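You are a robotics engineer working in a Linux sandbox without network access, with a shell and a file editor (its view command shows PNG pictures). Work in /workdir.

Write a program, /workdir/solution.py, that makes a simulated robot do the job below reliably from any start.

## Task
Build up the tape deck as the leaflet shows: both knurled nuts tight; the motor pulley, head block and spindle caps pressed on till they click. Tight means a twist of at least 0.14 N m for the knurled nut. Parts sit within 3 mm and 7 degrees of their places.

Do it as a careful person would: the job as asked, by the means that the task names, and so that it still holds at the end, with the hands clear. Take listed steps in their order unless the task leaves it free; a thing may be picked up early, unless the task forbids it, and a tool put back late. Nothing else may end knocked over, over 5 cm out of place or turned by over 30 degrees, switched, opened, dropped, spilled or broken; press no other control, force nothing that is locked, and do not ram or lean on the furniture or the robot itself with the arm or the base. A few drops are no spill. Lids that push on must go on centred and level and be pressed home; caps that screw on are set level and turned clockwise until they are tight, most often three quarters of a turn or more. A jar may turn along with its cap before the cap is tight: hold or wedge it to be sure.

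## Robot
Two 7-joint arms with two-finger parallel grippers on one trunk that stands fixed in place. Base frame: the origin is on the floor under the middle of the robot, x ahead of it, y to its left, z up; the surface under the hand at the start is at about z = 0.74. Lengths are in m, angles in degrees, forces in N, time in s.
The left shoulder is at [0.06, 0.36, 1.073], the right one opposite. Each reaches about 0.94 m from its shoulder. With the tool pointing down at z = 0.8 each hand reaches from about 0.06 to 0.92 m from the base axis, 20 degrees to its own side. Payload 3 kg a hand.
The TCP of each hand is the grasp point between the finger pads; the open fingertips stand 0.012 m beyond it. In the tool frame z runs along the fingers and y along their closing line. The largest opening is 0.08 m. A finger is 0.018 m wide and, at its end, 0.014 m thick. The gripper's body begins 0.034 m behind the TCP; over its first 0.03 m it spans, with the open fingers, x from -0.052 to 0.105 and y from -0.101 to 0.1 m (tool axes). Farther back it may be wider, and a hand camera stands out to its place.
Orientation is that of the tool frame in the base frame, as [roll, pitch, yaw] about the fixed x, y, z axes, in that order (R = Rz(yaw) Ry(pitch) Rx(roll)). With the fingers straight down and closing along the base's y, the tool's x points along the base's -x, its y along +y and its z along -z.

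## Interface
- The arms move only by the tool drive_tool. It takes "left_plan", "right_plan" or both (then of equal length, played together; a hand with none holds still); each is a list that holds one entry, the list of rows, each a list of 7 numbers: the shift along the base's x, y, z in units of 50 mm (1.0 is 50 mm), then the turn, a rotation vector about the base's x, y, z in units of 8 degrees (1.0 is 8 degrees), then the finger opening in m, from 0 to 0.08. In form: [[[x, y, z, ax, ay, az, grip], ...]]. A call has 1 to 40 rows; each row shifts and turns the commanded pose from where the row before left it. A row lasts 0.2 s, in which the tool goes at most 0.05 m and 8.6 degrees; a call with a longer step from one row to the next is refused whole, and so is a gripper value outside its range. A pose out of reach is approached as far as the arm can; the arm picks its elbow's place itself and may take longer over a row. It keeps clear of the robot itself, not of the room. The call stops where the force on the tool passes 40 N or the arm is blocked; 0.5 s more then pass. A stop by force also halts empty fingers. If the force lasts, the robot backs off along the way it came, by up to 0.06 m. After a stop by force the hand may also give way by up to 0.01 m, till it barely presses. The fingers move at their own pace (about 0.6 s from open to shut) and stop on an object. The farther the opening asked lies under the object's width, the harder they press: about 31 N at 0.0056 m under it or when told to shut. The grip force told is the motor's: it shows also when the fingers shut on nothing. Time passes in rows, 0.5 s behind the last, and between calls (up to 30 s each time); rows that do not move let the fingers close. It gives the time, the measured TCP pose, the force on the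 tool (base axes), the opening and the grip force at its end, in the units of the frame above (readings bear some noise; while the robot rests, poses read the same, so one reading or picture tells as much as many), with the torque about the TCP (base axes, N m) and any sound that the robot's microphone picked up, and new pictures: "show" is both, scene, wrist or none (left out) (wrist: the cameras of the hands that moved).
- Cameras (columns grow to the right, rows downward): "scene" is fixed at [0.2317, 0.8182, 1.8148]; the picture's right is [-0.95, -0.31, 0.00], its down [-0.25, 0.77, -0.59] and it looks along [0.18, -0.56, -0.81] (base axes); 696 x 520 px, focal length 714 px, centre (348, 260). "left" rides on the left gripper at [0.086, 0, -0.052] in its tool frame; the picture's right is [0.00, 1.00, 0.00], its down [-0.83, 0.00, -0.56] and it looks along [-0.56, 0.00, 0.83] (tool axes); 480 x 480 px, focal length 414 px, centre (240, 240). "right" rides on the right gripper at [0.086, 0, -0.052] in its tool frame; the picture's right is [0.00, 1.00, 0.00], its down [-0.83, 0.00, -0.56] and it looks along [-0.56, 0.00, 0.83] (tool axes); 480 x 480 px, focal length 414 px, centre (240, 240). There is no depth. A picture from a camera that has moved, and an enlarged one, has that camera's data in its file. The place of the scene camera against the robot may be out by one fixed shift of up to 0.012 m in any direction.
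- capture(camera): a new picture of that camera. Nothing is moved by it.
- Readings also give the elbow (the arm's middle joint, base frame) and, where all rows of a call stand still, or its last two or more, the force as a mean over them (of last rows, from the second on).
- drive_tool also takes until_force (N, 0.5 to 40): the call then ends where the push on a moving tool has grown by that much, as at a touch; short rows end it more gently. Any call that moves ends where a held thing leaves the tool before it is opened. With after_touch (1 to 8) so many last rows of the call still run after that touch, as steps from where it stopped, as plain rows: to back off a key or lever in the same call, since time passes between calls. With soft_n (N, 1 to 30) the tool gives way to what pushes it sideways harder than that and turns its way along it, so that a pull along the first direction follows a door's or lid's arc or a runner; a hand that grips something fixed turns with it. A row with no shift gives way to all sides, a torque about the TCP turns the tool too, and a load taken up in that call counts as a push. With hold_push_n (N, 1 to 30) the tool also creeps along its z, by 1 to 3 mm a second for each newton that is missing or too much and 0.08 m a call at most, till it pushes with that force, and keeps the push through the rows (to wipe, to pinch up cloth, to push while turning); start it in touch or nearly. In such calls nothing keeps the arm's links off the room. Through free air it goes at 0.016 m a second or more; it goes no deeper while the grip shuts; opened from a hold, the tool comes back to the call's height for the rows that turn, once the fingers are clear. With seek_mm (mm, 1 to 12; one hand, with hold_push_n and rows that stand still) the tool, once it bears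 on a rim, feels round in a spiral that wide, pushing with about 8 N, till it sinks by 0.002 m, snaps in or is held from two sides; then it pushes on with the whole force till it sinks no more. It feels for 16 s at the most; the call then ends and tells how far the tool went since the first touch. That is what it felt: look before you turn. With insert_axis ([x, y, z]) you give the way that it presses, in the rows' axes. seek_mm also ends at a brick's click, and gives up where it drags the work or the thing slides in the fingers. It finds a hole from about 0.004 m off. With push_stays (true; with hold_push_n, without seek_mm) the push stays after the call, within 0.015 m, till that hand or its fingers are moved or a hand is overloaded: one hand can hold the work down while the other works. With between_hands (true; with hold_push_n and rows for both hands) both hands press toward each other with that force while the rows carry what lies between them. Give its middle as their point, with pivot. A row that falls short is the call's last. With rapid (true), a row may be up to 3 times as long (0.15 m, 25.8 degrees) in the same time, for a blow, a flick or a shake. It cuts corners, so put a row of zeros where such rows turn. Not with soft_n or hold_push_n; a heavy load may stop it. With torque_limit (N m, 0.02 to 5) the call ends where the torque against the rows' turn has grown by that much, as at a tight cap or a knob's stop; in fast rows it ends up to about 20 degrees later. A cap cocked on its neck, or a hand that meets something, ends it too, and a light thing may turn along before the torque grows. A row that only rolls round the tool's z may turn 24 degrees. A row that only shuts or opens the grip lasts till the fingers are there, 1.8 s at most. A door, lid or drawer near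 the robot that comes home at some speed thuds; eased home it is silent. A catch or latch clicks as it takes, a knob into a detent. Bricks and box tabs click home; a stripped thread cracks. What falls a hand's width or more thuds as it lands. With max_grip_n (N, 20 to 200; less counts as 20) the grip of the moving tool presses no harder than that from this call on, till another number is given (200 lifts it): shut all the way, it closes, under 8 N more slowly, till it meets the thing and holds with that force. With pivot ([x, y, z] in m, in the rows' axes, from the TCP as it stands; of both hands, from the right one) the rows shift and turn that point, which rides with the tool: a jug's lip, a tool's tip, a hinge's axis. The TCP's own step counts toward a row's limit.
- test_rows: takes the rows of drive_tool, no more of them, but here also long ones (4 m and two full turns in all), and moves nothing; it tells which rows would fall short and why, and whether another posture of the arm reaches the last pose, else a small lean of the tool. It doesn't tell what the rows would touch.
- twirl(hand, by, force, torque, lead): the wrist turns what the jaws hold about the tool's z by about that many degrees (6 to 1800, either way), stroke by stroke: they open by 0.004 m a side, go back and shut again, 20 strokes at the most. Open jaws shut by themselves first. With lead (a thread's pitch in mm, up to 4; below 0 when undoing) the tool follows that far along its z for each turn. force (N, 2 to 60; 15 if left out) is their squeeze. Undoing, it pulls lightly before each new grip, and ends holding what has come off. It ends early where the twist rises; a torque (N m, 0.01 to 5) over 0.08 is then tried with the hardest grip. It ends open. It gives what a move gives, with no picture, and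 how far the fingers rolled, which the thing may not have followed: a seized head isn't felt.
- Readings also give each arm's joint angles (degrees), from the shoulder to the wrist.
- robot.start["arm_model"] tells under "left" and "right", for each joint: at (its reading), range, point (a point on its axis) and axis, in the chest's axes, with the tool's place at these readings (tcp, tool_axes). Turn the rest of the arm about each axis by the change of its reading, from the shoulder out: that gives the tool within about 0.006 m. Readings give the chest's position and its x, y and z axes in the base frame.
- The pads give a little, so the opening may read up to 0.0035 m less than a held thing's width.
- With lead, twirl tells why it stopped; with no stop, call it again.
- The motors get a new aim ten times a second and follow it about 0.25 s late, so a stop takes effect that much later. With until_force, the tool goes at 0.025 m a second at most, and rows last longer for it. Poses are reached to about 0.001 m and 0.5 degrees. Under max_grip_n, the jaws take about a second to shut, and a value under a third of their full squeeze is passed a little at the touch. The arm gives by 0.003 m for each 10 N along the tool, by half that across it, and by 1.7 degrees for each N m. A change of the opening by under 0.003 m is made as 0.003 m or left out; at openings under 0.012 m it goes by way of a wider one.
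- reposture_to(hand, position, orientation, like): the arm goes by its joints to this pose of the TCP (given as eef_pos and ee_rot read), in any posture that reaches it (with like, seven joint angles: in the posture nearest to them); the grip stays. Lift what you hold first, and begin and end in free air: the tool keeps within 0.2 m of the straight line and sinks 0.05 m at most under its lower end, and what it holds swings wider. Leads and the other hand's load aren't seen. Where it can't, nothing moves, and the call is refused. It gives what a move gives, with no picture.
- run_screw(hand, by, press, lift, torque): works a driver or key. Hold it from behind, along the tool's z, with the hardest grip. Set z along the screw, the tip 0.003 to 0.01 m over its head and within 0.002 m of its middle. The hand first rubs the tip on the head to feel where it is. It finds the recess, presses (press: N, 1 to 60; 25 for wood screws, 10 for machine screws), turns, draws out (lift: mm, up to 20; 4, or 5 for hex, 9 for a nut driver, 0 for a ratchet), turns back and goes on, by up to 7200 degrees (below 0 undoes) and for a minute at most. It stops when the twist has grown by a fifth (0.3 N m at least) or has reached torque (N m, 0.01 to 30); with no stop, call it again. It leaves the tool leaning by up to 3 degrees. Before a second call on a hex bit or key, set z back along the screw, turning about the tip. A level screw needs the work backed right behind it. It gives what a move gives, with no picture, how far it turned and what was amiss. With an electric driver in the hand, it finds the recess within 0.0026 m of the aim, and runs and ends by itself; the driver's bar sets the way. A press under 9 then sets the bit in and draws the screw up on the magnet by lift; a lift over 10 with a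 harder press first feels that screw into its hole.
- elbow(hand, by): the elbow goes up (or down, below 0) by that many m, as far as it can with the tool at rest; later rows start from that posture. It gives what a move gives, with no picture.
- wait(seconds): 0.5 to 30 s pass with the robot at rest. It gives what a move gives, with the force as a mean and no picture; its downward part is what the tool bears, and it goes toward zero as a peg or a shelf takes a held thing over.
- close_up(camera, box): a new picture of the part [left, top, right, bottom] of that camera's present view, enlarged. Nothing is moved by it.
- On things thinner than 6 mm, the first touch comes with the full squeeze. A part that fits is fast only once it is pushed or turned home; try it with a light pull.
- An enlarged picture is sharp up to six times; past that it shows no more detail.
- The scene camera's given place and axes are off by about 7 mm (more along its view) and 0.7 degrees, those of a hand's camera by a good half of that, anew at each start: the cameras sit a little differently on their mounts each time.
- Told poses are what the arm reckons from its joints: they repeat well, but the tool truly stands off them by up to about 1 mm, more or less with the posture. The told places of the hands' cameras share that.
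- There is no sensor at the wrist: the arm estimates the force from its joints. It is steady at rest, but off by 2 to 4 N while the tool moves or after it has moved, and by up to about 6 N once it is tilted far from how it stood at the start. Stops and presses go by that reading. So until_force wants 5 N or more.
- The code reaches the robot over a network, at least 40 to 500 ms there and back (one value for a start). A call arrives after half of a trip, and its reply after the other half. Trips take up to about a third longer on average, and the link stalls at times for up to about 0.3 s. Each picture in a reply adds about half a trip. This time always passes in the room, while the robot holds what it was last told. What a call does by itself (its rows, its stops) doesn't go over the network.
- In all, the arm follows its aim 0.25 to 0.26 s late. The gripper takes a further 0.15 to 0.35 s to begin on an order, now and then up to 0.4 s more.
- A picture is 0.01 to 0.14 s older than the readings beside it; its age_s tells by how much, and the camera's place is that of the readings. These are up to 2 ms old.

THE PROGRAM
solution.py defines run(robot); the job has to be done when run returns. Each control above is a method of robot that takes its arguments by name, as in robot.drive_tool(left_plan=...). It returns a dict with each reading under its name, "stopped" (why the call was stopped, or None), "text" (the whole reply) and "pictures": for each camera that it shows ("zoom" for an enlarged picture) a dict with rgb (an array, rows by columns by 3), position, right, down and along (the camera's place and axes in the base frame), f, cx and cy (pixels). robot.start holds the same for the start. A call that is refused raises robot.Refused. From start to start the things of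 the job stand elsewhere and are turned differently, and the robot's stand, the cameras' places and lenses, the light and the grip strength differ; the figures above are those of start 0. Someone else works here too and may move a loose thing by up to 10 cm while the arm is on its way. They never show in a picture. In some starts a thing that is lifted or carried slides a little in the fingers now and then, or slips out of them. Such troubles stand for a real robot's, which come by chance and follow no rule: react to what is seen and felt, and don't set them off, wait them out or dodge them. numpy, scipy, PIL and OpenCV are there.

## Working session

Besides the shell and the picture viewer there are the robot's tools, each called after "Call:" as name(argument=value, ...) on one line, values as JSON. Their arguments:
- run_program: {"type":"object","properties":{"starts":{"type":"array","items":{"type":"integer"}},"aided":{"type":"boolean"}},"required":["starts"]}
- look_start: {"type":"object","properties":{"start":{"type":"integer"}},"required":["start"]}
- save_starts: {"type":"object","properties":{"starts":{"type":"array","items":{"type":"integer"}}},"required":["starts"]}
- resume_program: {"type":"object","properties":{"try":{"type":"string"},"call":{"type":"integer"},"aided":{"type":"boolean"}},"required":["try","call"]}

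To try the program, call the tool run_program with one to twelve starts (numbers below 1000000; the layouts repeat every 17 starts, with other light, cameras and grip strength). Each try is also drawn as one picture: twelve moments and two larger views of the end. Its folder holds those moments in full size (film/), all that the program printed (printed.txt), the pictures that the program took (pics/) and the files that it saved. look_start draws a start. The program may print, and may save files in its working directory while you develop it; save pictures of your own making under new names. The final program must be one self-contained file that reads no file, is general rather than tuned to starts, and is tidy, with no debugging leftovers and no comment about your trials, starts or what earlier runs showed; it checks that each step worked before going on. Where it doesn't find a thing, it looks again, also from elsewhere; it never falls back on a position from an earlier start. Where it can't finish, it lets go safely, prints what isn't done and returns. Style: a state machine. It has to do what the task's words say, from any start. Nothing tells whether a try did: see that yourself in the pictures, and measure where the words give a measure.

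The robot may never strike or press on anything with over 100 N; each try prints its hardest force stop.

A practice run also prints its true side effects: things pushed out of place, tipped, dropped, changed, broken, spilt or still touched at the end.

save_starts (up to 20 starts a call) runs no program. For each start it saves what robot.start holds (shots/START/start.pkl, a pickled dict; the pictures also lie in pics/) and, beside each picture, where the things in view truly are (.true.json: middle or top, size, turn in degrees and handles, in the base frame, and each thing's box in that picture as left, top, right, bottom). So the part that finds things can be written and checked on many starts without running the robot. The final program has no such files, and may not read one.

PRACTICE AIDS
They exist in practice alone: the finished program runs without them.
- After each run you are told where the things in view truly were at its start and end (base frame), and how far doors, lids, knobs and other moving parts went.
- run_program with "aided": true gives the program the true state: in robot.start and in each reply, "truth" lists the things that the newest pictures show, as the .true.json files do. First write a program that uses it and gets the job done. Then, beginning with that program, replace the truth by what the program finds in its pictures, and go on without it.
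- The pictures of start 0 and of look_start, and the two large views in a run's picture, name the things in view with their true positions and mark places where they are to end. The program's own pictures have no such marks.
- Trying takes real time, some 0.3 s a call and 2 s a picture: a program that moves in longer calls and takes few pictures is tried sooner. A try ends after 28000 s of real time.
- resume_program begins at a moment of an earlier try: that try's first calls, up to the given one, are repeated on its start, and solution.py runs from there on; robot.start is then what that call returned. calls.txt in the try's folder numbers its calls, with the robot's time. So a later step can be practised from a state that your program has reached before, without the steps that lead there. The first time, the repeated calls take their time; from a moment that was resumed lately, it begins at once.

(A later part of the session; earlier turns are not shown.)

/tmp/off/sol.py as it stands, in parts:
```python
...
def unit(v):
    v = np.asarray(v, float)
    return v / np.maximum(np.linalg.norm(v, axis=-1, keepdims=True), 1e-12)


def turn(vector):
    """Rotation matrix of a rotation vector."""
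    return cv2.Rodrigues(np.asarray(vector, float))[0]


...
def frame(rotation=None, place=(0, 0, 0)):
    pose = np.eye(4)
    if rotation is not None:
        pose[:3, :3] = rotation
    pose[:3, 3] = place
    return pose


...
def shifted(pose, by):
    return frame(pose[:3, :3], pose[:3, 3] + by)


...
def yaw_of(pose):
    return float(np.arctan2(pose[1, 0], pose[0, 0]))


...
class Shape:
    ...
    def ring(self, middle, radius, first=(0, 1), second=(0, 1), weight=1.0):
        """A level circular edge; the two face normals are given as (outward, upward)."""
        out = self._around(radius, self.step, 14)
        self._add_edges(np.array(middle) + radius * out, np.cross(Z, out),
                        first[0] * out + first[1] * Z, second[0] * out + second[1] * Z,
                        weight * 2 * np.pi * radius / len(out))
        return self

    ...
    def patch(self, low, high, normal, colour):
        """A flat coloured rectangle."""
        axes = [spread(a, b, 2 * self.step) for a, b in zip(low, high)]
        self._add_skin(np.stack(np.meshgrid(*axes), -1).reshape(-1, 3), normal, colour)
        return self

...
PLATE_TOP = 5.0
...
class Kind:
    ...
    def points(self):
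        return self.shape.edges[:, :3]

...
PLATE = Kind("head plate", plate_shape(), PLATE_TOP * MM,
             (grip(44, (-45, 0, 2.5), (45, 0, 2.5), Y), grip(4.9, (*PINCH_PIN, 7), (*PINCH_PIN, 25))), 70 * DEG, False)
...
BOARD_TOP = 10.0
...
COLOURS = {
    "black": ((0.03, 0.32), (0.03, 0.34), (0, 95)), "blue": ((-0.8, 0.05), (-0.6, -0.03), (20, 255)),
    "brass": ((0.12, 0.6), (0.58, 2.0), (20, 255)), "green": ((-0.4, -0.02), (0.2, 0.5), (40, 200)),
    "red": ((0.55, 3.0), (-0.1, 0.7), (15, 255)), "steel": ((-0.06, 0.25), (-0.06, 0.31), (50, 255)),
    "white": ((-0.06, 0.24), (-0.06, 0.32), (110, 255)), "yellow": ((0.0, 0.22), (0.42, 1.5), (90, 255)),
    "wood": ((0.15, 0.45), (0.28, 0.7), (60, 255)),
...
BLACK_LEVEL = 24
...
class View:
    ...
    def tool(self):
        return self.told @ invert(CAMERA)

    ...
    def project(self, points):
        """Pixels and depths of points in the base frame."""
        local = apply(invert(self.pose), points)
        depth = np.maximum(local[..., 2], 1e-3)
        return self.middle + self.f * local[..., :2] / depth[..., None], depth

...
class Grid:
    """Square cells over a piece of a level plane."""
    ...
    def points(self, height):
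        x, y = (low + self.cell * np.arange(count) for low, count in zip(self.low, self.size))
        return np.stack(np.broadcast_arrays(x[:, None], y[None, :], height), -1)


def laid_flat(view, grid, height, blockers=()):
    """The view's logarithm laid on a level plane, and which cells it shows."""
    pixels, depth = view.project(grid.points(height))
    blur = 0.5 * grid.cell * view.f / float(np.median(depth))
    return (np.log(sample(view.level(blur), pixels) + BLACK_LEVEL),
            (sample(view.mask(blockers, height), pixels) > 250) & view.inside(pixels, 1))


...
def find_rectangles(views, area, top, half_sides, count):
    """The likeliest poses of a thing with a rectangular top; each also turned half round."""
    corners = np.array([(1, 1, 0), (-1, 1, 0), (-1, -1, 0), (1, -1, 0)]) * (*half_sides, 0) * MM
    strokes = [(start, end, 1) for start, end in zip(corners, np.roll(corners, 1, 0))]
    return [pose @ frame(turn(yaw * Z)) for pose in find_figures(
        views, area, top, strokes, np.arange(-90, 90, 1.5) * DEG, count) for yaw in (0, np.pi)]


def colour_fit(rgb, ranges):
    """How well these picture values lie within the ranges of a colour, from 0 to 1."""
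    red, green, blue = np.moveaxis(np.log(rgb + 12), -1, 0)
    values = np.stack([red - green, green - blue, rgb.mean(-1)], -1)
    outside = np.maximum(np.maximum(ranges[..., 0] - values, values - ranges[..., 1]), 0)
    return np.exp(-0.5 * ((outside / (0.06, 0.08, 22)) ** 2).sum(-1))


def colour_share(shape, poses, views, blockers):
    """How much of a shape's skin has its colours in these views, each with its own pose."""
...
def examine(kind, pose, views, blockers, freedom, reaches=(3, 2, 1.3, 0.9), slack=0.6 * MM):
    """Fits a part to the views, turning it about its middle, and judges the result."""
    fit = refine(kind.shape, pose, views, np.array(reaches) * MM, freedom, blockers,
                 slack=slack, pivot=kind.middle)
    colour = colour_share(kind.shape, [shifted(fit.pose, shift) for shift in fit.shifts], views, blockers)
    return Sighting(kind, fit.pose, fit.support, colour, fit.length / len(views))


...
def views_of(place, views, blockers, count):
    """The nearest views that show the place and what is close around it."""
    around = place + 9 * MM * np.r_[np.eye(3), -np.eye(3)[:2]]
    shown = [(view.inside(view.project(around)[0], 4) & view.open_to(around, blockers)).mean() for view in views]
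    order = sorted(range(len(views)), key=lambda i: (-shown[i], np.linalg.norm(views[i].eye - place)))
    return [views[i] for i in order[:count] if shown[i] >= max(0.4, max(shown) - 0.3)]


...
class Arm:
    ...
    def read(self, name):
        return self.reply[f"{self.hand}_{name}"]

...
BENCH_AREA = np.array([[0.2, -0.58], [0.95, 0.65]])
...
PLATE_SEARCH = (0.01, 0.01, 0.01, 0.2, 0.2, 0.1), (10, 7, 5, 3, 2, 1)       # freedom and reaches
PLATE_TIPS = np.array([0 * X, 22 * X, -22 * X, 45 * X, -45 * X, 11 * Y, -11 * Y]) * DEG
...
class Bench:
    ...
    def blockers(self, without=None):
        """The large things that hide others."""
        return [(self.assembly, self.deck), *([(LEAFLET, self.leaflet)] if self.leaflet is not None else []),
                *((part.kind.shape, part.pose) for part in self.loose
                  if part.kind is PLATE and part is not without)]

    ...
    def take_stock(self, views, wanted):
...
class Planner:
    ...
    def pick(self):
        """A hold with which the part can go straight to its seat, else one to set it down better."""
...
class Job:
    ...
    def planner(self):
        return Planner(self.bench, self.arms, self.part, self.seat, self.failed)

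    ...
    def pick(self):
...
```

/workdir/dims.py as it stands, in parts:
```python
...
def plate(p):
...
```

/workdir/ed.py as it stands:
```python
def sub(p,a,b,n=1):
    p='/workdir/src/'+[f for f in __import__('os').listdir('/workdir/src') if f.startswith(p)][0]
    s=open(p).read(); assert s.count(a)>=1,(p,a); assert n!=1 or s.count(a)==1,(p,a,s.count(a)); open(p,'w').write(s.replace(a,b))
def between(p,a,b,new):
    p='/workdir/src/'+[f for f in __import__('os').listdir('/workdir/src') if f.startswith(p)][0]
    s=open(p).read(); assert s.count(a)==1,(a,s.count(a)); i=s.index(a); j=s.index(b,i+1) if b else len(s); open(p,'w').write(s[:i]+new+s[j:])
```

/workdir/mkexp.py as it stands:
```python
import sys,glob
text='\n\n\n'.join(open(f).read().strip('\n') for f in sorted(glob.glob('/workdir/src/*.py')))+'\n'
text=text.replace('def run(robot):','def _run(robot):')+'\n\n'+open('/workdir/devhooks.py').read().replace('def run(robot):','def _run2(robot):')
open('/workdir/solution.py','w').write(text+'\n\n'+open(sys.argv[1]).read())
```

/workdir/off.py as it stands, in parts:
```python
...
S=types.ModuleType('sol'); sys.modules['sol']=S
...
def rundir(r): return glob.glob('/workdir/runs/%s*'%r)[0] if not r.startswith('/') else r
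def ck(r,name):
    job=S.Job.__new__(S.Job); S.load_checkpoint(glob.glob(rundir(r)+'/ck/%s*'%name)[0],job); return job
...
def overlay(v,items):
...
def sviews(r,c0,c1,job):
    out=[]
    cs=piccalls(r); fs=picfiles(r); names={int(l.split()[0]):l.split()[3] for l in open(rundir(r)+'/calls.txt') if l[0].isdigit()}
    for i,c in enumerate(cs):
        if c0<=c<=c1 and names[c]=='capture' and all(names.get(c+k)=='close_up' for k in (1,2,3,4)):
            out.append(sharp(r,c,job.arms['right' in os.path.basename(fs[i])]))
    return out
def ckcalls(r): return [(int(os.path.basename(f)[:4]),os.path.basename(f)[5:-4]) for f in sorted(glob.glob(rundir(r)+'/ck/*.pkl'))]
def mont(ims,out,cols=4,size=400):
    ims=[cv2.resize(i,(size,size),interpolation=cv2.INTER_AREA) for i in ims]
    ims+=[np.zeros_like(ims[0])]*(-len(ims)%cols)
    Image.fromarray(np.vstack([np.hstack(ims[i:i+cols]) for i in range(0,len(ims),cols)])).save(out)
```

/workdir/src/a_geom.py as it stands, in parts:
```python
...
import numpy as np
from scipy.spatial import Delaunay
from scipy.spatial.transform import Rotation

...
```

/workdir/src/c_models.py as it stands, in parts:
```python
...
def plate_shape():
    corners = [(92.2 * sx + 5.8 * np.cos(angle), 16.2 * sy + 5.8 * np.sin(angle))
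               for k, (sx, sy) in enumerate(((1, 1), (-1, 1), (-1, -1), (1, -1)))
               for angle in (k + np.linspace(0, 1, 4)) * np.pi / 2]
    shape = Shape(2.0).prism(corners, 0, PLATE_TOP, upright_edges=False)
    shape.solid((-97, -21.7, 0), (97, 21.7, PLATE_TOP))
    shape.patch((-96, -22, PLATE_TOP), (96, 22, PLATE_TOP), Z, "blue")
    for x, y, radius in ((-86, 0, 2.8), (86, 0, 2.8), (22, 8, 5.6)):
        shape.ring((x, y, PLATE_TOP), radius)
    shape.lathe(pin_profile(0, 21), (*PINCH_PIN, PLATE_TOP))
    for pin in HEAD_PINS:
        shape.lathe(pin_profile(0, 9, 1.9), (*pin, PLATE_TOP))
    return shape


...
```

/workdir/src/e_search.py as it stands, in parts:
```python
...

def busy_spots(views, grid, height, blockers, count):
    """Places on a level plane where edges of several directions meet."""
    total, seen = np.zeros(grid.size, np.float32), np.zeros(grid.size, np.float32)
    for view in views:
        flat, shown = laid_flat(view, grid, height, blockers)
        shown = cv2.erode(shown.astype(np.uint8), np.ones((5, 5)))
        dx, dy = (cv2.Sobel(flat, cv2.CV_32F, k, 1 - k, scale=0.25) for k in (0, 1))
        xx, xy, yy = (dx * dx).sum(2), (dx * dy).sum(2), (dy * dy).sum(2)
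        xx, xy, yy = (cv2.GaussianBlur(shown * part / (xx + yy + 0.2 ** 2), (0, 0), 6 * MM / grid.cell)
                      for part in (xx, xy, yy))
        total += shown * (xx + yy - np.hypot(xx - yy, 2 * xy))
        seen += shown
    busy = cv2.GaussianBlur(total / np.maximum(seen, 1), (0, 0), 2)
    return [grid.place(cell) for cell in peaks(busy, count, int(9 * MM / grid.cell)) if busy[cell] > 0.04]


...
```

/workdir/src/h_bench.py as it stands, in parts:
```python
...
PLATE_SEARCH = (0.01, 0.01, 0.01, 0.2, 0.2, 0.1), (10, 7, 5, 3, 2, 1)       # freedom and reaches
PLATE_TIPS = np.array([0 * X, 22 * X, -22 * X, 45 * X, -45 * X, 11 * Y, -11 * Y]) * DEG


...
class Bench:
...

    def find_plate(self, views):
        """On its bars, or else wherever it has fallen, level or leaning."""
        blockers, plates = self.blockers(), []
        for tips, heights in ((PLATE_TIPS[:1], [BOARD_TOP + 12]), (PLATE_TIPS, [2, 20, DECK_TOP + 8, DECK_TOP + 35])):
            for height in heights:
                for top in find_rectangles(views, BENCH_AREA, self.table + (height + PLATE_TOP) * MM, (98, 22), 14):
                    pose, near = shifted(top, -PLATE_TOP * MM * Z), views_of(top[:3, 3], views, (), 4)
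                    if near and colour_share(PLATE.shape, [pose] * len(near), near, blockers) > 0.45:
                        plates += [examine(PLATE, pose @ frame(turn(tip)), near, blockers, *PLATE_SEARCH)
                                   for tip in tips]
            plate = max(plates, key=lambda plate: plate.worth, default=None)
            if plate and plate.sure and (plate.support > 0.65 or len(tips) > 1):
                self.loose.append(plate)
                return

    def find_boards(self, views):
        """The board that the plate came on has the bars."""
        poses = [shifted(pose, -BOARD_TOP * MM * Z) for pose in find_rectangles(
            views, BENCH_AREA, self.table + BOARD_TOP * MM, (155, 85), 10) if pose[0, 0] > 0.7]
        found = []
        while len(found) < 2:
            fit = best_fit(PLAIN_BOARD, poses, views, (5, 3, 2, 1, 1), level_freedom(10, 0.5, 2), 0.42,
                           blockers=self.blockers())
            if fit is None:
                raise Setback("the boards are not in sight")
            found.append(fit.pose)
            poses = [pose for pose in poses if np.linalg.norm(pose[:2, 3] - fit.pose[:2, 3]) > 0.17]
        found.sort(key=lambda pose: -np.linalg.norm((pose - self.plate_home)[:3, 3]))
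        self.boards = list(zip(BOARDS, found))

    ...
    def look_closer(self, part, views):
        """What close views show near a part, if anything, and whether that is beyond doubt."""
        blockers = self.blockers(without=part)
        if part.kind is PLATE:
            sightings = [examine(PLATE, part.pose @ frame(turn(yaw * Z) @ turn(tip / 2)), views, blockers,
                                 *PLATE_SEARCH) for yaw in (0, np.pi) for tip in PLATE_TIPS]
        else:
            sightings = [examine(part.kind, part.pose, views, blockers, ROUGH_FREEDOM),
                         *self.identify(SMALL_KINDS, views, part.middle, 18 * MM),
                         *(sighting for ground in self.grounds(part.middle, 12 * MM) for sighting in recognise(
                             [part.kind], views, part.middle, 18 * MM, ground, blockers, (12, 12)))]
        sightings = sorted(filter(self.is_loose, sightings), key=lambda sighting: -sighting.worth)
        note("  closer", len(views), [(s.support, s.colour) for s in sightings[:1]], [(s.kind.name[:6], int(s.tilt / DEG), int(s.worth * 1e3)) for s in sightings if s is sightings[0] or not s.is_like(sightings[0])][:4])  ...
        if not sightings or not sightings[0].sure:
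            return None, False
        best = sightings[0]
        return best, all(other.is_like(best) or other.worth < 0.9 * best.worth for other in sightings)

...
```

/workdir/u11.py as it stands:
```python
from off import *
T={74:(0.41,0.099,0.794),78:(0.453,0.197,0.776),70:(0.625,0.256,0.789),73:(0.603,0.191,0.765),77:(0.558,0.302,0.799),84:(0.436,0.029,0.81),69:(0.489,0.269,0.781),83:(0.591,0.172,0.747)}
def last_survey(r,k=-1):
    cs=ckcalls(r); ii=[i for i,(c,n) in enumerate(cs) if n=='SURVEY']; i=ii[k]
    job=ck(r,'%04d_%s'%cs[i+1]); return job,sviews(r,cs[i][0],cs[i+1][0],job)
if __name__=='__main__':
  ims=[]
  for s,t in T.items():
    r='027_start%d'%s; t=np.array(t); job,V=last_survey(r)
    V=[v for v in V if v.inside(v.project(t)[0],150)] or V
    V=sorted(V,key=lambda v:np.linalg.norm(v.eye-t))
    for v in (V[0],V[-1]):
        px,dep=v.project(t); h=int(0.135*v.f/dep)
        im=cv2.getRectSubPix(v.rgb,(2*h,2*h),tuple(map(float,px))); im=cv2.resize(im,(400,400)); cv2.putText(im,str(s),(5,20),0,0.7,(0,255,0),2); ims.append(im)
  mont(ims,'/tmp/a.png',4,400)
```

```bash
cd /workdir && cat > u12.py <<'EOF'
from off import *
from u11 import T
import time
from scipy import ndimage
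MM,DEG,X,Y,Z=S.MM,S.DEG,S.X,S.Y,S.Z
def samples():
    out=[]
    for s in T:
        r='027_start%d'%s; cs=ckcalls(r); L=open(rundir(r)+'/log.txt').read().splitlines()
        dropped=0; prev=-1
        for i,l in enumerate(L):
            if l.startswith('DROP') or 'slipped' in l: dropped+=1; n=0
            if l.startswith('SURVEY') and dropped:
                c0=int(L[i+1].split()[1]); k=[j for j,(c,nm) in enumerate(cs) if c==c0 and nm=='SURVEY'][0]
                if n<2: out.append((r,c0,cs[k+1],dropped,n))
                n+=1
    return out
def load(s):
    r,c0,c1,_,_=s; job=ck(r,'%04d_%s'%c1); V=sviews(r,c0,c1[0],job); job.bench.loose=[]; return job,V
def cloud(views,area,heights,colour,blockers):
    grid=S.Grid(*area,5*MM); ranges=np.array(S.COLOURS[colour]); votes=[]
    for h in heights:
        flats=[S.laid_flat(v,grid,h,blockers) for v in views]
        fit=sum(S.colour_fit(np.exp(f)-S.BLACK_LEVEL,ranges)*sh for f,sh in flats); seen=sum(sh for f,sh in flats)
        votes.append(fit/(seen+0.5))
    return np.array(votes),np.array([grid.points(h) for h in heights])
if __name__=='__main__':
    ims=[]
    for s in samples():
        if s[4]: continue
        job,V=load(s); b=job.bench; t=time.process_time()
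        votes,pts=cloud(V,S.BENCH_AREA,b.table+np.arange(-20,111,10)*MM,'blue',b.blockers())
        lab,n=ndimage.label(votes>0.65); sizes=np.bincount(lab.ravel())[1:]; o=np.argsort(-sizes)[:3]
        P=pts[lab==o[0]+1]; u,sv,vt=np.linalg.svd(P-P.mean(0),full_matrices=False)
        print(s,len(V),sizes[o],P.mean(0),vt[0],sv/np.sqrt(len(P))*1e3,'%.1f'%(time.process_time()-t))
        ims.append(cv2.applyColorMap((votes.max(0)*255).astype(np.uint8),cv2.COLORMAP_VIRIDIS)[...,::-1])
    ims+=[ims[0]*0]*(-len(ims)%5)
    Image.fromarray(np.vstack([np.hstack(ims[i:i+5]) for i in range(0,len(ims),5)])).save('/tmp/a.png')
EOF
python u12.py
```

```text
('027_start74', 282, (365, 'CHOOSE'), 1, 0) 11 [2020  256   14] [0.385 0.13  0.764] [ 0.794 -0.477  0.377] [48.83  23.461 10.745] 1.6
('027_start74', 392, (478, 'CHOOSE'), 2, 0) 11 [2151  255   15] [0.412 0.098 0.779] [ 0.493 -0.642  0.587] [53.634 21.316 11.25 ] 1.6
('027_start78', 294, (381, 'CHOOSE'), 1, 0) 11 [1521  235    6] [0.449 0.2   0.763] [-0.973 -0.197  0.117] [53.685 18.223 10.512] 1.5
('027_start70', 255, (336, 'CHOOSE'), 1, 0) 11 [2550  270   25] [0.693 0.176 0.752] [ 0.046  0.997 -0.067] [54.499 25.707 11.069] 1.5
('027_start70', 379, (461, 'CHOOSE'), 2, 0) 11 [2629  267   24] [0.632 0.255 0.77 ] [ 0.672 -0.74   0.021] [52.963 30.808 10.686] 1.5
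('027_start73', 238, (320, 'CHOOSE'), 1, 0) 11 [2937  333  146] [0.602 0.188 0.765] [ 0.591 -0.763  0.263] [49.896 31.265 12.679] 1.6
('027_start73', 363, (444, 'CHOOSE'), 2, 0) 11 [2863  334  160] [0.584 0.229 0.754] [ 0.971 -0.218 -0.099] [54.918 24.705 12.875] 1.6
('027_start73', 485, (566, 'CHOOSE'), 3, 0) 11 [3194  332   77] [0.579 0.266 0.763] [ 0.453 -0.891 -0.03 ] [53.328 30.674 12.369] 1.6
('027_start73', 608, (689, 'CHOOSE'), 4, 0) 11 [3075  336   78] [0.589 0.233 0.772] [ 0.001 -0.974  0.226] [50.275 33.354 12.018] 1.6
('027_start73', 795, (876, 'CHOOSE'), 5, 0) 11 [2486  331  167] [0.592 0.192 0.748] [ 0.889 -0.457 -0.006] [54.563 22.455 13.45 ] 1.6
('027_start73', 896, (978, 'CHOOSE'), 6, 0) 11 [1846  336   76] [0.604 0.178 0.749] [ 0.886 -0.462 -0.034] [57.418 22.414  9.934] 1.6
('027_start77', 282, (364, 'CHOOSE'), 1, 0) 11 [1700  323   76] [0.588 0.408 0.757] [ 0.931 -0.36  -0.057] [52.926 24.335  7.9  ] 1.5
('027_start77', 386, (468, 'CHOOSE'), 2, 0) 11 [1705  324   72] [0.588 0.409 0.756] [ 0.933 -0.354 -0.059] [53.275 23.817  7.955] 1.5
('027_start77', 510, (592, 'CHOOSE'), 3, 0) 11 [2749  324   78] [0.558 0.313 0.785] [ 0.502 -0.775  0.385] [52.7   29.347 11.634] 1.6
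('027_start84', 294, (380, 'CHOOSE'), 1, 0) 11 [1068  273   35] [0.44  0.268 0.766] [-0.995 -0.093 -0.04 ] [54.887 15.505  9.036] 1.5
('027_start84', 401, (483, 'CHOOSE'), 2, 0) 11 [1055  272   15] [0.423 0.193 0.77 ] [-0.94   0.332 -0.076] [53.782 18.016  8.015] 1.5
('027_start84', 627, (710, 'CHOOSE'), 3, 0) 11 [1007  270   22] [0.428 0.034 0.804] [-0.29  -0.935  0.204] [55.301 17.674  6.512] 1.6
('027_start69', 252, (334, 'CHOOSE'), 1, 0) 11 [1685  256   72] [0.492 0.368 0.756] [ 0.784 -0.619 -0.042] [51.865 22.388  8.532] 1.6
('027_start69', 387, (470, 'CHOOSE'), 2, 0) 11 [2683  271   59] [0.479 0.338 0.758] [ 0.541  0.839 -0.058] [56.532 24.94  11.494] 1.6
('027_start69', 493, (576, 'CHOOSE'), 3, 0) 11 [2829  262   35] [0.491 0.266 0.767] [ 0.344 -0.862  0.372] [48.586 27.951 13.147] 1.6
('027_start83', 240, (322, 'CHOOSE'), 1, 0) 11 [1351  320  112] [0.601 0.3   0.767] [-0.996 -0.052  0.075] [56.077 18.538  9.574] 1.7
('027_start83', 384, (465, 'CHOOSE'), 2, 0) 11 [2387  313   16] [0.593 0.166 0.753] [ 0.991  0.118 -0.062] [55.513 22.472 11.842] 1.7
```

View /tmp/a.png

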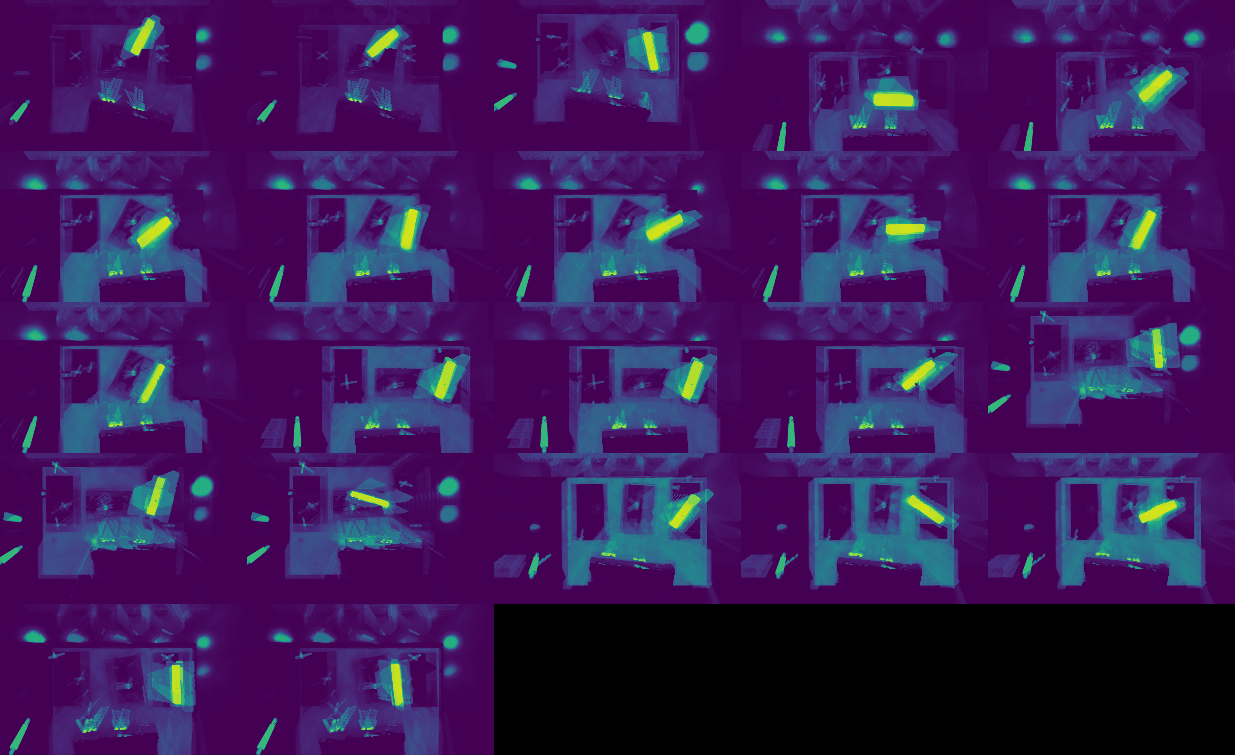

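```bash
cd /workdir && python - <<'EOF'
from ed import *
sub('a_','from scipy.spatial import Delaunay\n','from scipy import ndimage\nfrom scipy.spatial import Delaunay\n')
sub('e_','''def busy_spots(views''','''def coloured_lumps(views, grid, heights, colour, blockers, count):
    """The largest clouds of points in space that nearly all views show in this colour."""
    votes = []
    for height in heights:
        flats = [laid_flat(view, grid, height, blockers) for view in views]
        votes.append(sum(colour_fit(np.exp(flat) - BLACK_LEVEL, np.array(COLOURS[colour])) * shown
                         for flat, shown in flats) / (sum(shown for _, shown in flats) + 0.3))
    labels, _ = ndimage.label(np.array(votes) > 0.8)
    points, sizes = np.array([grid.points(height) for height in heights]), np.bincount(labels.ravel())[1:]
    return [points[labels == i + 1] for i in np.argsort(-sizes)[:count] if sizes[i] > 100]


def busy_spots(views''')
between('h_','    def find_plate(self, views):','    def find_boards','''    def plate_guesses(self, views):
        """Groups of poses for the plate: level on its bars, then leaning anyhow along something blue."""
        tops = find_rectangles(views, BENCH_AREA, self.table + (BOARD_TOP + 12 + PLATE_TOP) * MM, (98, 22), 14)
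        yield [shifted(top, -PLATE_TOP * MM * Z) for top in tops]
        for points in coloured_lumps(views, Grid(*BENCH_AREA, 5 * MM), self.table + np.arange(-30, 130, 8) * MM,
                                     "blue", self.blockers(), 3):
            along = np.linalg.eigh(np.cov(points.T))[1][:, 2]
            across = unit(np.cross(Z, along))
            pose = frame(np.c_[along, across, np.cross(along, across)], points.mean(0))
            yield [pose @ frame(turn(yaw * Z) @ turn(roll * DEG * X))
                   for yaw in (0, np.pi) for roll in range(-80, 81, 20)]

    def find_plate(self, views):
        blockers, plates = self.blockers(), []
        for poses in self.plate_guesses(views):
            for pose in poses:
                near = views_of(pose[:3, 3], views, (), 5)
                if near and colour_share(PLATE.shape, [pose] * len(near), near, blockers) > 0.45:
                    plates.append(examine(PLATE, pose, near, blockers, *PLATE_SEARCH))
            if any(plate.sure and plate.support > 0.65 for plate in plates):
                break
        self.loose += sorted((plate for plate in plates if plate.sure), key=lambda plate: -plate.worth)[:1]

''')
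EOF
cat > u13.py <<'EOF'
from u12 import *
ims=[]
for s in samples():
    if s[4]>int(sys.argv[1]): continue
    job,V=load(s); b=job.bench; t=time.process_time(); b.find_plate(V)
    p=b.loose[0] if b.loose else None
    print(s,'%.1f'%(time.process_time()-t),p and (p.middle,int(p.tilt/DEG),int(S.yaw_of(p.pose)/DEG),round(p.support,2),round(p.colour,2)))
    if p:
        v=S.views_of(p.middle,V,(),5)[-1]; px,dep=v.project(p.middle); h=int(0.12*v.f/dep)
        im=cv2.resize(cv2.getRectSubPix(overlay(v,[(S.PLATE.shape,p.pose)]),(2*h,2*h),tuple(map(float,px))),(330,330)); cv2.putText(im,'%s %d'%(s[0][-2:],s[1]),(5,20),0,0.6,(0,255,0),2); ims.append(im)
mont(ims,'/tmp/a.png',6,300)
EOF
python u13.py 0
```

```text
('027_start74', 282, (365, 'CHOOSE'), 1, 0) 1.5 (array([0.384, 0.132, 0.765]), 13, -28, 0.86, 0.98)
('027_start74', 392, (478, 'CHOOSE'), 2, 0) 11.2 (array([0.414, 0.096, 0.785]), 25, -49, 0.84, 0.98)
('027_start78', 294, (381, 'CHOOSE'), 1, 0) 7.5 (array([0.453, 0.201, 0.766]), 12, 11, 0.86, 0.98)
('027_start70', 255, (336, 'CHOOSE'), 1, 0) 12.8 (array([0.697, 0.179, 0.743]), 0, 88, 0.89, 0.97)
('027_start70', 379, (461, 'CHOOSE'), 2, 0) 11.2 (array([0.625, 0.257, 0.779]), 0, 131, 0.88, 0.97)
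('027_start73', 238, (320, 'CHOOSE'), 1, 0) 2.5 (array([0.601, 0.189, 0.772]), 17, 129, 0.87, 0.98)
('027_start73', 363, (444, 'CHOOSE'), 2, 0) 2.6 (array([0.585, 0.23 , 0.756]), 7, 166, 0.8, 0.98)
('027_start73', 485, (566, 'CHOOSE'), 3, 0) 2.7 (array([0.577, 0.273, 0.76 ]), 18, -60, 0.84, 0.98)
('027_start73', 608, (689, 'CHOOSE'), 4, 0) 9.4 (array([0.585, 0.238, 0.783]), 7, 91, 0.87, 0.98)
('027_start73', 795, (876, 'CHOOSE'), 5, 0) 8.2 (array([0.589, 0.195, 0.743]), 0, -27, 0.85, 0.97)
('027_start73', 896, (978, 'CHOOSE'), 6, 0) 7.9 (array([0.599, 0.183, 0.759]), 49, -27, 0.74, 0.98)
('027_start77', 282, (364, 'CHOOSE'), 1, 0) 1.8 (array([0.584, 0.407, 0.762]), 5, -19, 0.83, 0.98)
('027_start77', 386, (468, 'CHOOSE'), 2, 0) 1.8 (array([0.586, 0.407, 0.762]), 5, -19, 0.82, 0.98)
('027_start77', 510, (592, 'CHOOSE'), 3, 0) 11.7 (array([0.563, 0.306, 0.791]), 34, -49, 0.81, 0.98)
('027_start84', 294, (380, 'CHOOSE'), 1, 0) 1.7 (array([0.43 , 0.267, 0.765]), 0, 5, 0.85, 0.97)
('027_start84', 401, (483, 'CHOOSE'), 2, 0) 7.3 (array([0.414, 0.198, 0.77 ]), 6, -16, 0.83, 0.97)
('027_start84', 627, (710, 'CHOOSE'), 3, 0) 12.3 (array([0.428, 0.031, 0.805]), 52, -106, 0.8, 0.97)
('027_start69', 252, (334, 'CHOOSE'), 1, 0) 3.0 (array([0.488, 0.369, 0.76 ]), 4, -37, 0.86, 0.98)
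('027_start69', 387, (470, 'CHOOSE'), 2, 0) 1.7 (array([0.482, 0.344, 0.759]), 7, 54, 0.87, 0.97)
('027_start69', 493, (576, 'CHOOSE'), 3, 0) 9.1 (array([0.49 , 0.267, 0.771]), 9, 114, 0.84, 0.98)
('027_start83', 240, (322, 'CHOOSE'), 1, 0) 3.8 (array([0.599, 0.299, 0.765]), 0, 1, 0.82, 0.98)
('027_start83', 384, (465, 'CHOOSE'), 2, 0) 9.5 (array([0.595, 0.169, 0.757]), 34, -173, 0.69, 0.96)
```

View /tmp/a.png

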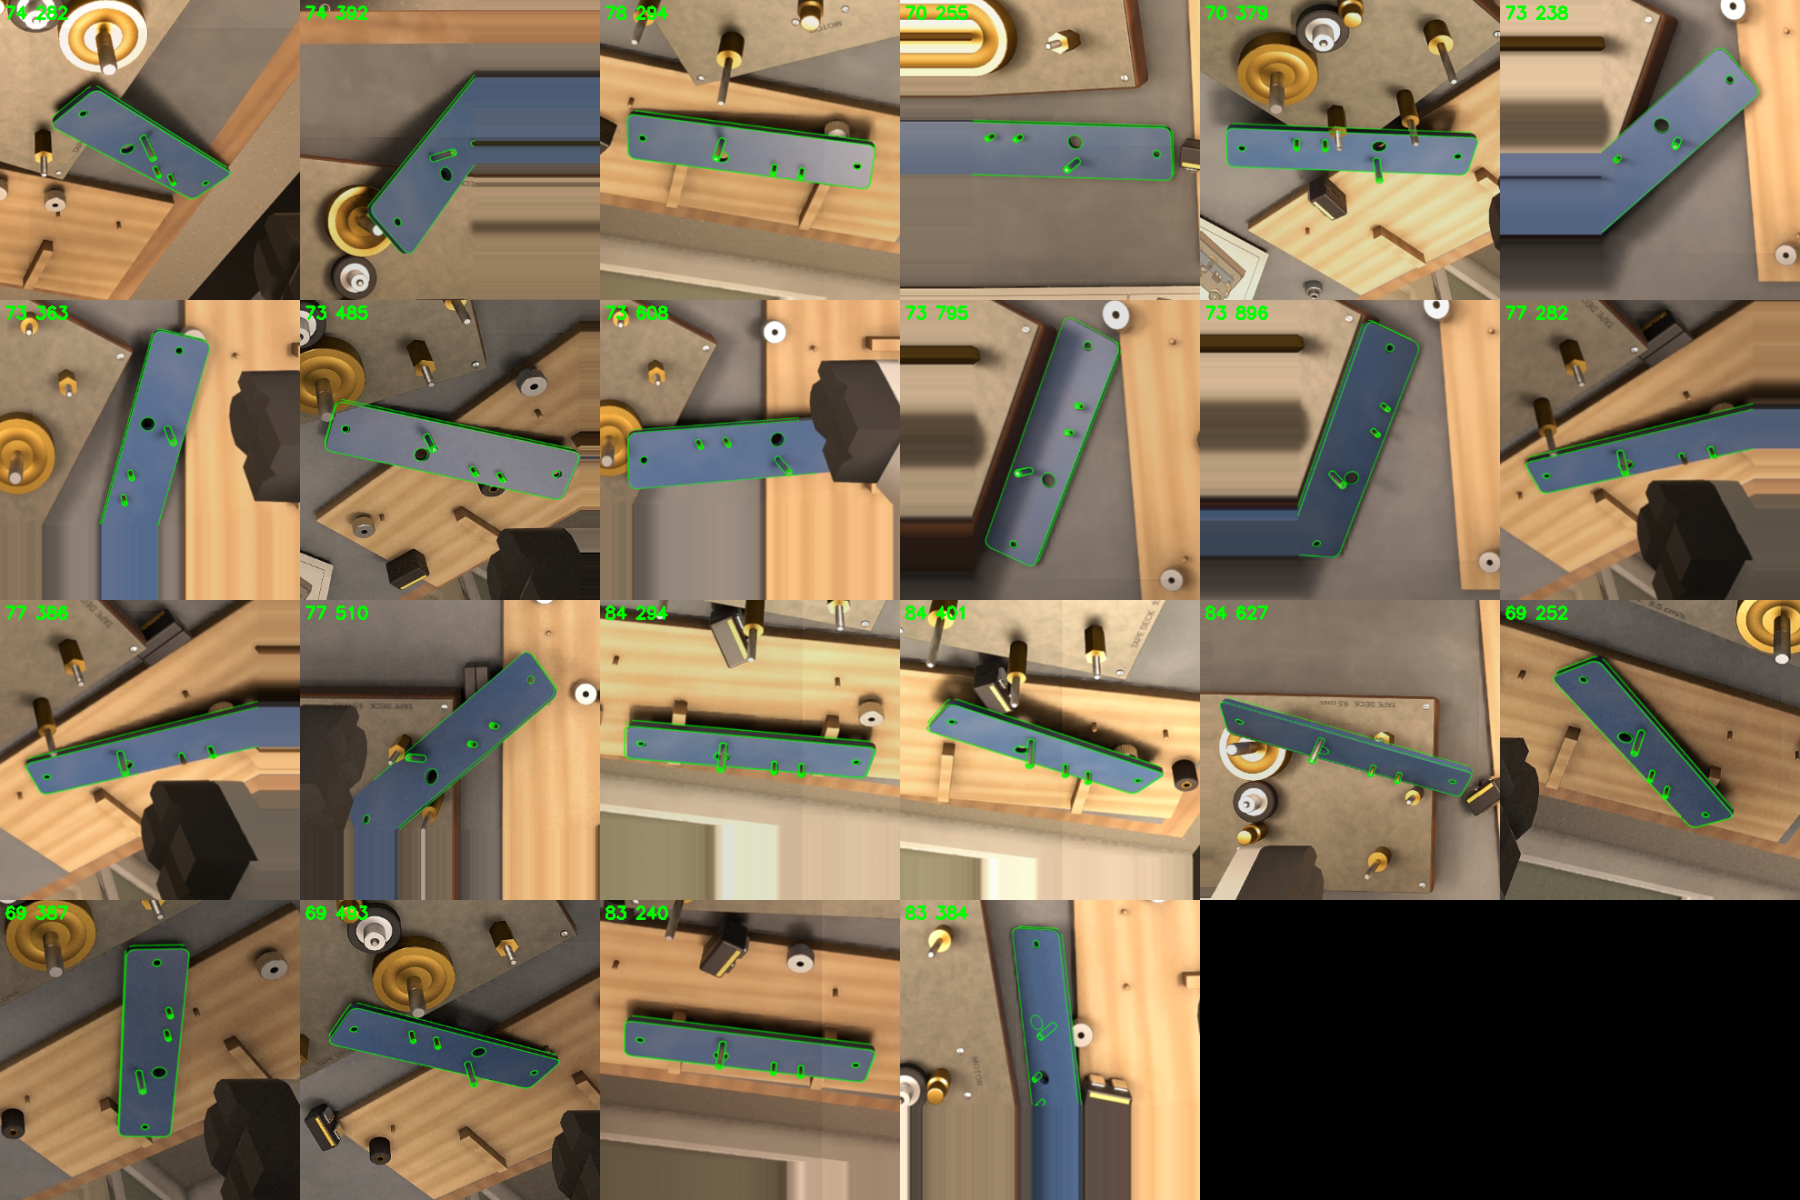

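```bash
cd /workdir && python - <<'EOF'
from ed import *
sub('c_','''    shape.patch((-96, -22, PLATE_TOP), (96, 22, PLATE_TOP), Z, "blue")
    for x, y, radius in ((-86, 0, 2.8), (86, 0, 2.8), (22, 8, 5.6)):
        shape.ring((x, y, PLATE_TOP), radius)
''','''    for z, side in ((0, -1), (PLATE_TOP, 1)):
        shape.patch((-96, -22, z), (96, 22, z), side * Z, "blue")
        for x, y, radius in ((-86, 0, 2.8), (86, 0, 2.8), (22, 8, 5.6)):
            shape.ring((x, y, z), radius, (0, side), (0, side))
''')
sub('h_','for roll in range(-80, 81, 20)]','for roll in range(0, 360, 24)]')
sub('h_','''PLATE_TIPS = np.array([0 * X, 22 * X, -22 * X, 45 * X, -45 * X, 11 * Y, -11 * Y]) * DEG
''','')
sub('h_','''            sightings = [examine(PLATE, part.pose @ frame(turn(yaw * Z) @ turn(tip / 2)), views, blockers,
                                 *PLATE_SEARCH) for yaw in (0, np.pi) for tip in PLATE_TIPS]
''','''            sightings = [examine(PLATE, part.pose @ frame(turn(yaw * Z)), views, blockers, *PLATE_SEARCH)
                         for yaw in (0, np.pi)]
''')
EOF
cat > u14.py <<'EOF'
from u12 import *
for s in samples():
    if s[4]>0 or s[1] not in (392,294,379,795,896,510,627,493,384,608): continue
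    job,V=load(s); b=job.bench; t=time.process_time(); b.take_stock(V,[x.kind for x in job.todo])
    p=b.loose[0]; job.part=p; job.failed=[]
    print(s,'%.1f'%(time.process_time()-t),p and (p.middle,int(p.tilt/DEG),int(S.yaw_of(p.pose)/DEG),round(p.support,2),round(p.colour,2)), [(q.kind.name[:5],q.spare) for q in b.loose[1:]])
    t=time.process_time()
    try:
        g=job.planner().pick(); print('    grasp',g.arm.hand,g.width,'lean',np.arcsin(g.tool[2,0])/DEG,g.value,'%.1f'%(time.process_time()-t))
    except S.Setback as e: print('    ',e)
EOF
python u14.py
```

```text
('027_start74', 392, (478, 'CHOOSE'), 2, 0) 43.8 (array([0.414, 0.096, 0.785]), 25, -49, 0.84, 0.98) [('reel ', False), ('reel ', False), ('guide', False), ('spind', False), ('head ', False), ('guide', False), ('spind', False), ('pinch', False), ('knurl', False), ('knurl', False), ('reel ', True), ('reel ', True), ('head ', True), ('head ', True), ('head ', True), ('head ', True), ('knurl', True), ('head ', True), ('knurl', True), ('knurl', True), ('knurl', True), ('reel ', True)]
    grasp right 0.044 lean 25.755808518978668 4.371397332343822 0.3
('027_start78', 294, (381, 'CHOOSE'), 1, 0) 36.8 (array([0.453, 0.201, 0.766]), 12, 11, 0.86, 0.98) [('reel ', False), ('reel ', False), ('guide', False), ('guide', False), ('head ', False), ('pinch', False), ('spind', False), ('reel ', True), ('reel ', True), ('head ', True), ('head ', True), ('knurl', False), ('reel ', True), ('knurl', True), ('head ', True), ('knurl', True), ('reel ', True), ('knurl', True), ('reel ', True), ('knurl', True), ('knurl', True), ('guide', True)]
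    grasp left 0.044 lean 4.908597076078901 4.178046149791013 0.3
('027_start70', 379, (461, 'CHOOSE'), 2, 0) 39.8 (array([0.625, 0.257, 0.779]), 0, 131, 0.88, 0.97) [('reel ', False), ('reel ', False), ('head ', False), ('guide', False), ('guide', False), ('spind', False), ('spind', False), ('pinch', False), ('knurl', False), ('knurl', False), ('reel ', True), ('reel ', True), ('knurl', True), ('reel ', True), ('knurl', True), ('guide', True), ('guide', True), ('knurl', True), ('pinch', True), ('guide', True)]
    grasp left 0.004900000000000001 lean -7.053232595989115e-18 14.122873041003349 7.6
('027_start73', 608, (689, 'CHOOSE'), 4, 0) 41.8 (array([0.585, 0.238, 0.783]), 7, 91, 0.87, 0.98) [('reel ', False), ('reel ', False), ('head ', False), ('spind', False), ('guide', False), ('guide', False), ('spind', False), ('knurl', False), ('knurl', False), ('reel ', True), ('reel ', True), ('head ', True), ('head ', True), ('head ', True), ('head ', True), ('knurl', True), ('head ', True), ('guide', True), ('knurl', True), ('pinch', False), ('guide', True), ('head ', True)]
    grasp left 0.044 lean -7.25265201879458 4.488011118759417 0.7
('027_start73', 795, (876, 'CHOOSE'), 5, 0) 39.7 (array([0.589, 0.195, 0.743]), 0, -27, 0.85, 0.97) [('reel ', False), ('reel ', False), ('head ', False), ('guide', False), ('spind', False), ('pinch', False), ('guide', False), ('spind', False), ('knurl', False), ('knurl', False), ('reel ', True), ('reel ', True), ('head ', True), ('head ', True), ('reel ', True), ('guide', True), ('knurl', True), ('knurl', True), ('head ', True), ('knurl', True), ('knurl', True)]
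    grasp left 0.004900000000000001 lean -4.9999991868328335 13.84769593345381 3.7
('027_start73', 896, (978, 'CHOOSE'), 6, 0) 40.6 (array([0.6  , 0.183, 0.759]), 130, 152, 0.77, 0.98) [('reel ', False), ('reel ', False), ('head ', False), ('spind', False), ('pinch', False), ('guide', False), ('guide', False), ('spind', False), ('knurl', False), ('knurl', False), ('reel ', True), ('reel ', True), ('reel ', True), ('head ', True), ('head ', True), ('head ', True), ('knurl', True), ('guide', True), ('knurl', True), ('pinch', True), ('knurl', True), ('knurl', True)]
     no hand can take the head plate where it lies
('027_start77', 510, (592, 'CHOOSE'), 3, 0) 39.5 (array([0.563, 0.306, 0.791]), 34, -49, 0.81, 0.98) [('reel ', False), ('reel ', False), ('guide', False), ('spind', False), ('guide', False), ('knurl', False), ('knurl', False), ('head ', False), ('pinch', False), ('spind', False), ('reel ', True), ('reel ', True), ('head ', True), ('head ', True), ('head ', True), ('head ', True), ('head ', True), ('knurl', True), ('guide', True)]
    grasp left 0.004900000000000001 lean -10.0 12.234793504121168 0.4
('027_start84', 294, (380, 'CHOOSE'), 1, 0) 26.9 (array([0.43 , 0.267, 0.765]), 0, 5, 0.85, 0.97) [('reel ', False), ('reel ', False), ('head ', False), ('spind', False), ('pinch', False), ('guide', False), ('knurl', False), ('knurl', False), ('reel ', True), ('guide', False), ('head ', True), ('knurl', True), ('knurl', True), ('reel ', True), ('reel ', True), ('reel ', True), ('knurl', True), ('reel ', True), ('knurl', True), ('guide', True)]
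    grasp right 0.044 lean -0.044432608860370086 4.430155026777526 0.6
('027_start84', 627, (710, 'CHOOSE'), 3, 0) 40.5 (array([0.428, 0.031, 0.805]), 52, -106, 0.8, 0.97) [('reel ', False), ('reel ', False), ('spind', False), ('pinch', False), ('guide', False), ('head ', False), ('knurl', False), ('knurl', False), ('reel ', True), ('guide', False), ('spind', False), ('head ', True), ('head ', True), ('head ', True), ('head ', True), ('knurl', True), ('reel ', True), ('guide', True), ('reel ', True), ('knurl', True), ('reel ', True), ('knurl', True), ('knurl', True)]
    grasp left 0.004900000000000001 lean -10.0 14.17543526699135 0.7
('027_start69', 493, (576, 'CHOOSE'), 3, 0) 45.6 (array([0.49 , 0.267, 0.771]), 9, 114, 0.84, 0.98) [('reel ', False), ('reel ', False), ('pinch', False), ('guide', False), ('head ', False), ('spind', False), ('spind', False), ('knurl', False), ('guide', False), ('knurl', False), ('head ', True), ('head ', True), ('head ', True), ('head ', True), ('head ', True), ('reel ', True), ('head ', True), ('pinch', True), ('knurl', True), ('knurl', True), ('head ', True), ('head ', True), ('head ', True), ('knurl', True), ('knurl', True), ('knurl', True), ('head ', True), ('head ', True)]
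    grasp left 0.044 lean -8.294233394406763 4.528658179888815 0.3
('027_start83', 384, (465, 'CHOOSE'), 2, 0) 40.7 (array([0.595, 0.169, 0.757]), 145, 6, 0.84, 1.0) [('reel ', False), ('reel ', False), ('guide', False), ('guide', False), ('spind', False), ('spind', False), ('head ', False), ('knurl', False), ('pinch', False), ('knurl', False), ('reel ', True), ('reel ', True), ('guide', True), ('guide', True), ('knurl', True), ('pinch', True)]
     no hand can take the head plate where it lies
```

```bash
cd /workdir && python - <<'EOF'
from ed import *
sub('c_','''    for z, side in ((0, -1), (PLATE_TOP, 1)):
        shape.patch((-96, -22, z), (96, 22, z), side * Z, "blue")
        for x, y, radius in ((-86, 0, 2.8), (86, 0, 2.8), (22, 8, 5.6)):
            shape.ring((x, y, z), radius, (0, side), (0, side))
''','''    shape.patch((-96, -22, PLATE_TOP), (96, 22, PLATE_TOP), Z, "blue")
    for x, y, radius in ((-86, 0, 2.8), (86, 0, 2.8), (22, 8, 5.6)):
        shape.ring((x, y, PLATE_TOP), radius)
''')
sub('h_','for roll in range(0, 360, 24)]','for roll in range(-80, 81, 20)]')
EOF
sed -i 's/if s\[4\]>0 or s\[1\] not in (392,294,379,795,896,510,627,493,384,608)/if s[4]>0 or s[1] not in (896,)/' u14.py; python u14.py | cut -c1-150; cat t24.py; echo all > dropmode.txt; python mkexp.py e_drop.py
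```

```text
('027_start73', 896, (978, 'CHOOSE'), 6, 0) 41.8 (array([0.599, 0.183, 0.759]), 49, -27, 0.74, 0.98) [('reel ', False), ('reel ', False), ('head ', Fa
    grasp left 0.004900000000000001 lean -20.0 14.10146861156716 0.8
from dev import *
labels=pickle.load(open('data/labels.pkl','rb'))
def att_err(k,A,B):
    if not k.round: return np.linalg.norm(turn_vector(A[:3,:3].T@B[:3,:3]))/DEG
    a=angle_between(A[:3,2],B[:3,2])/DEG
    return min(a,180-a) if k.reversible else a
for L in map(int,sys.argv[1:]):
    V,truth,M=load_survey(f'data/L{L}.pkl'); B=Bench(); t0=time.time()
    B.find_deck([v for v in V if v.tag=='survey']); B.deck[2,3]=0.7407; B.calibrate(V,list(M.values())); t1=time.time()
    B.take_stock(V,[s.kind for s in SEATS]); txt=[]; used=[]
    for o in labels[L]:
        k=KIND[o['name']]; c=np.array(o['truth']['centre']) if k is not PLATE else o['pose'][:3,3]; s=min(B.loose,key=lambda s:np.linalg.norm(s.middle-c)); d=np.linalg.norm(s.middle-c)
        used.append(s); e=att_err(k,s.pose,o['pose'])
        txt.append('%s:%d'%(k.name[:3],s.worth*1e3)+'S'*int(s.spare)+('' if s.kind is k and d<0.005 and e<15 else '(!%s d%d a%d)'%(s.kind.name[:3],d*1e3,e)))
    print(L,' '.join(txt),'|',' '.join('%s:%d'%(s.kind.name[:3],s.worth*1e3)+'S'*int(s.spare) for s in B.loose if s not in used),'t %.0f %.0f'%(t1-t0,time.time()-t1),flush=True)
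    pickle.dump(dict(deck=B.deck,leaflet=B.leaflet,boards=[p for _,p in B.boards],loose=[(s.kind.name,s.pose,s.spare) for s in B.loose]),open(f'data/bench{L}.pkl','wb'))
```

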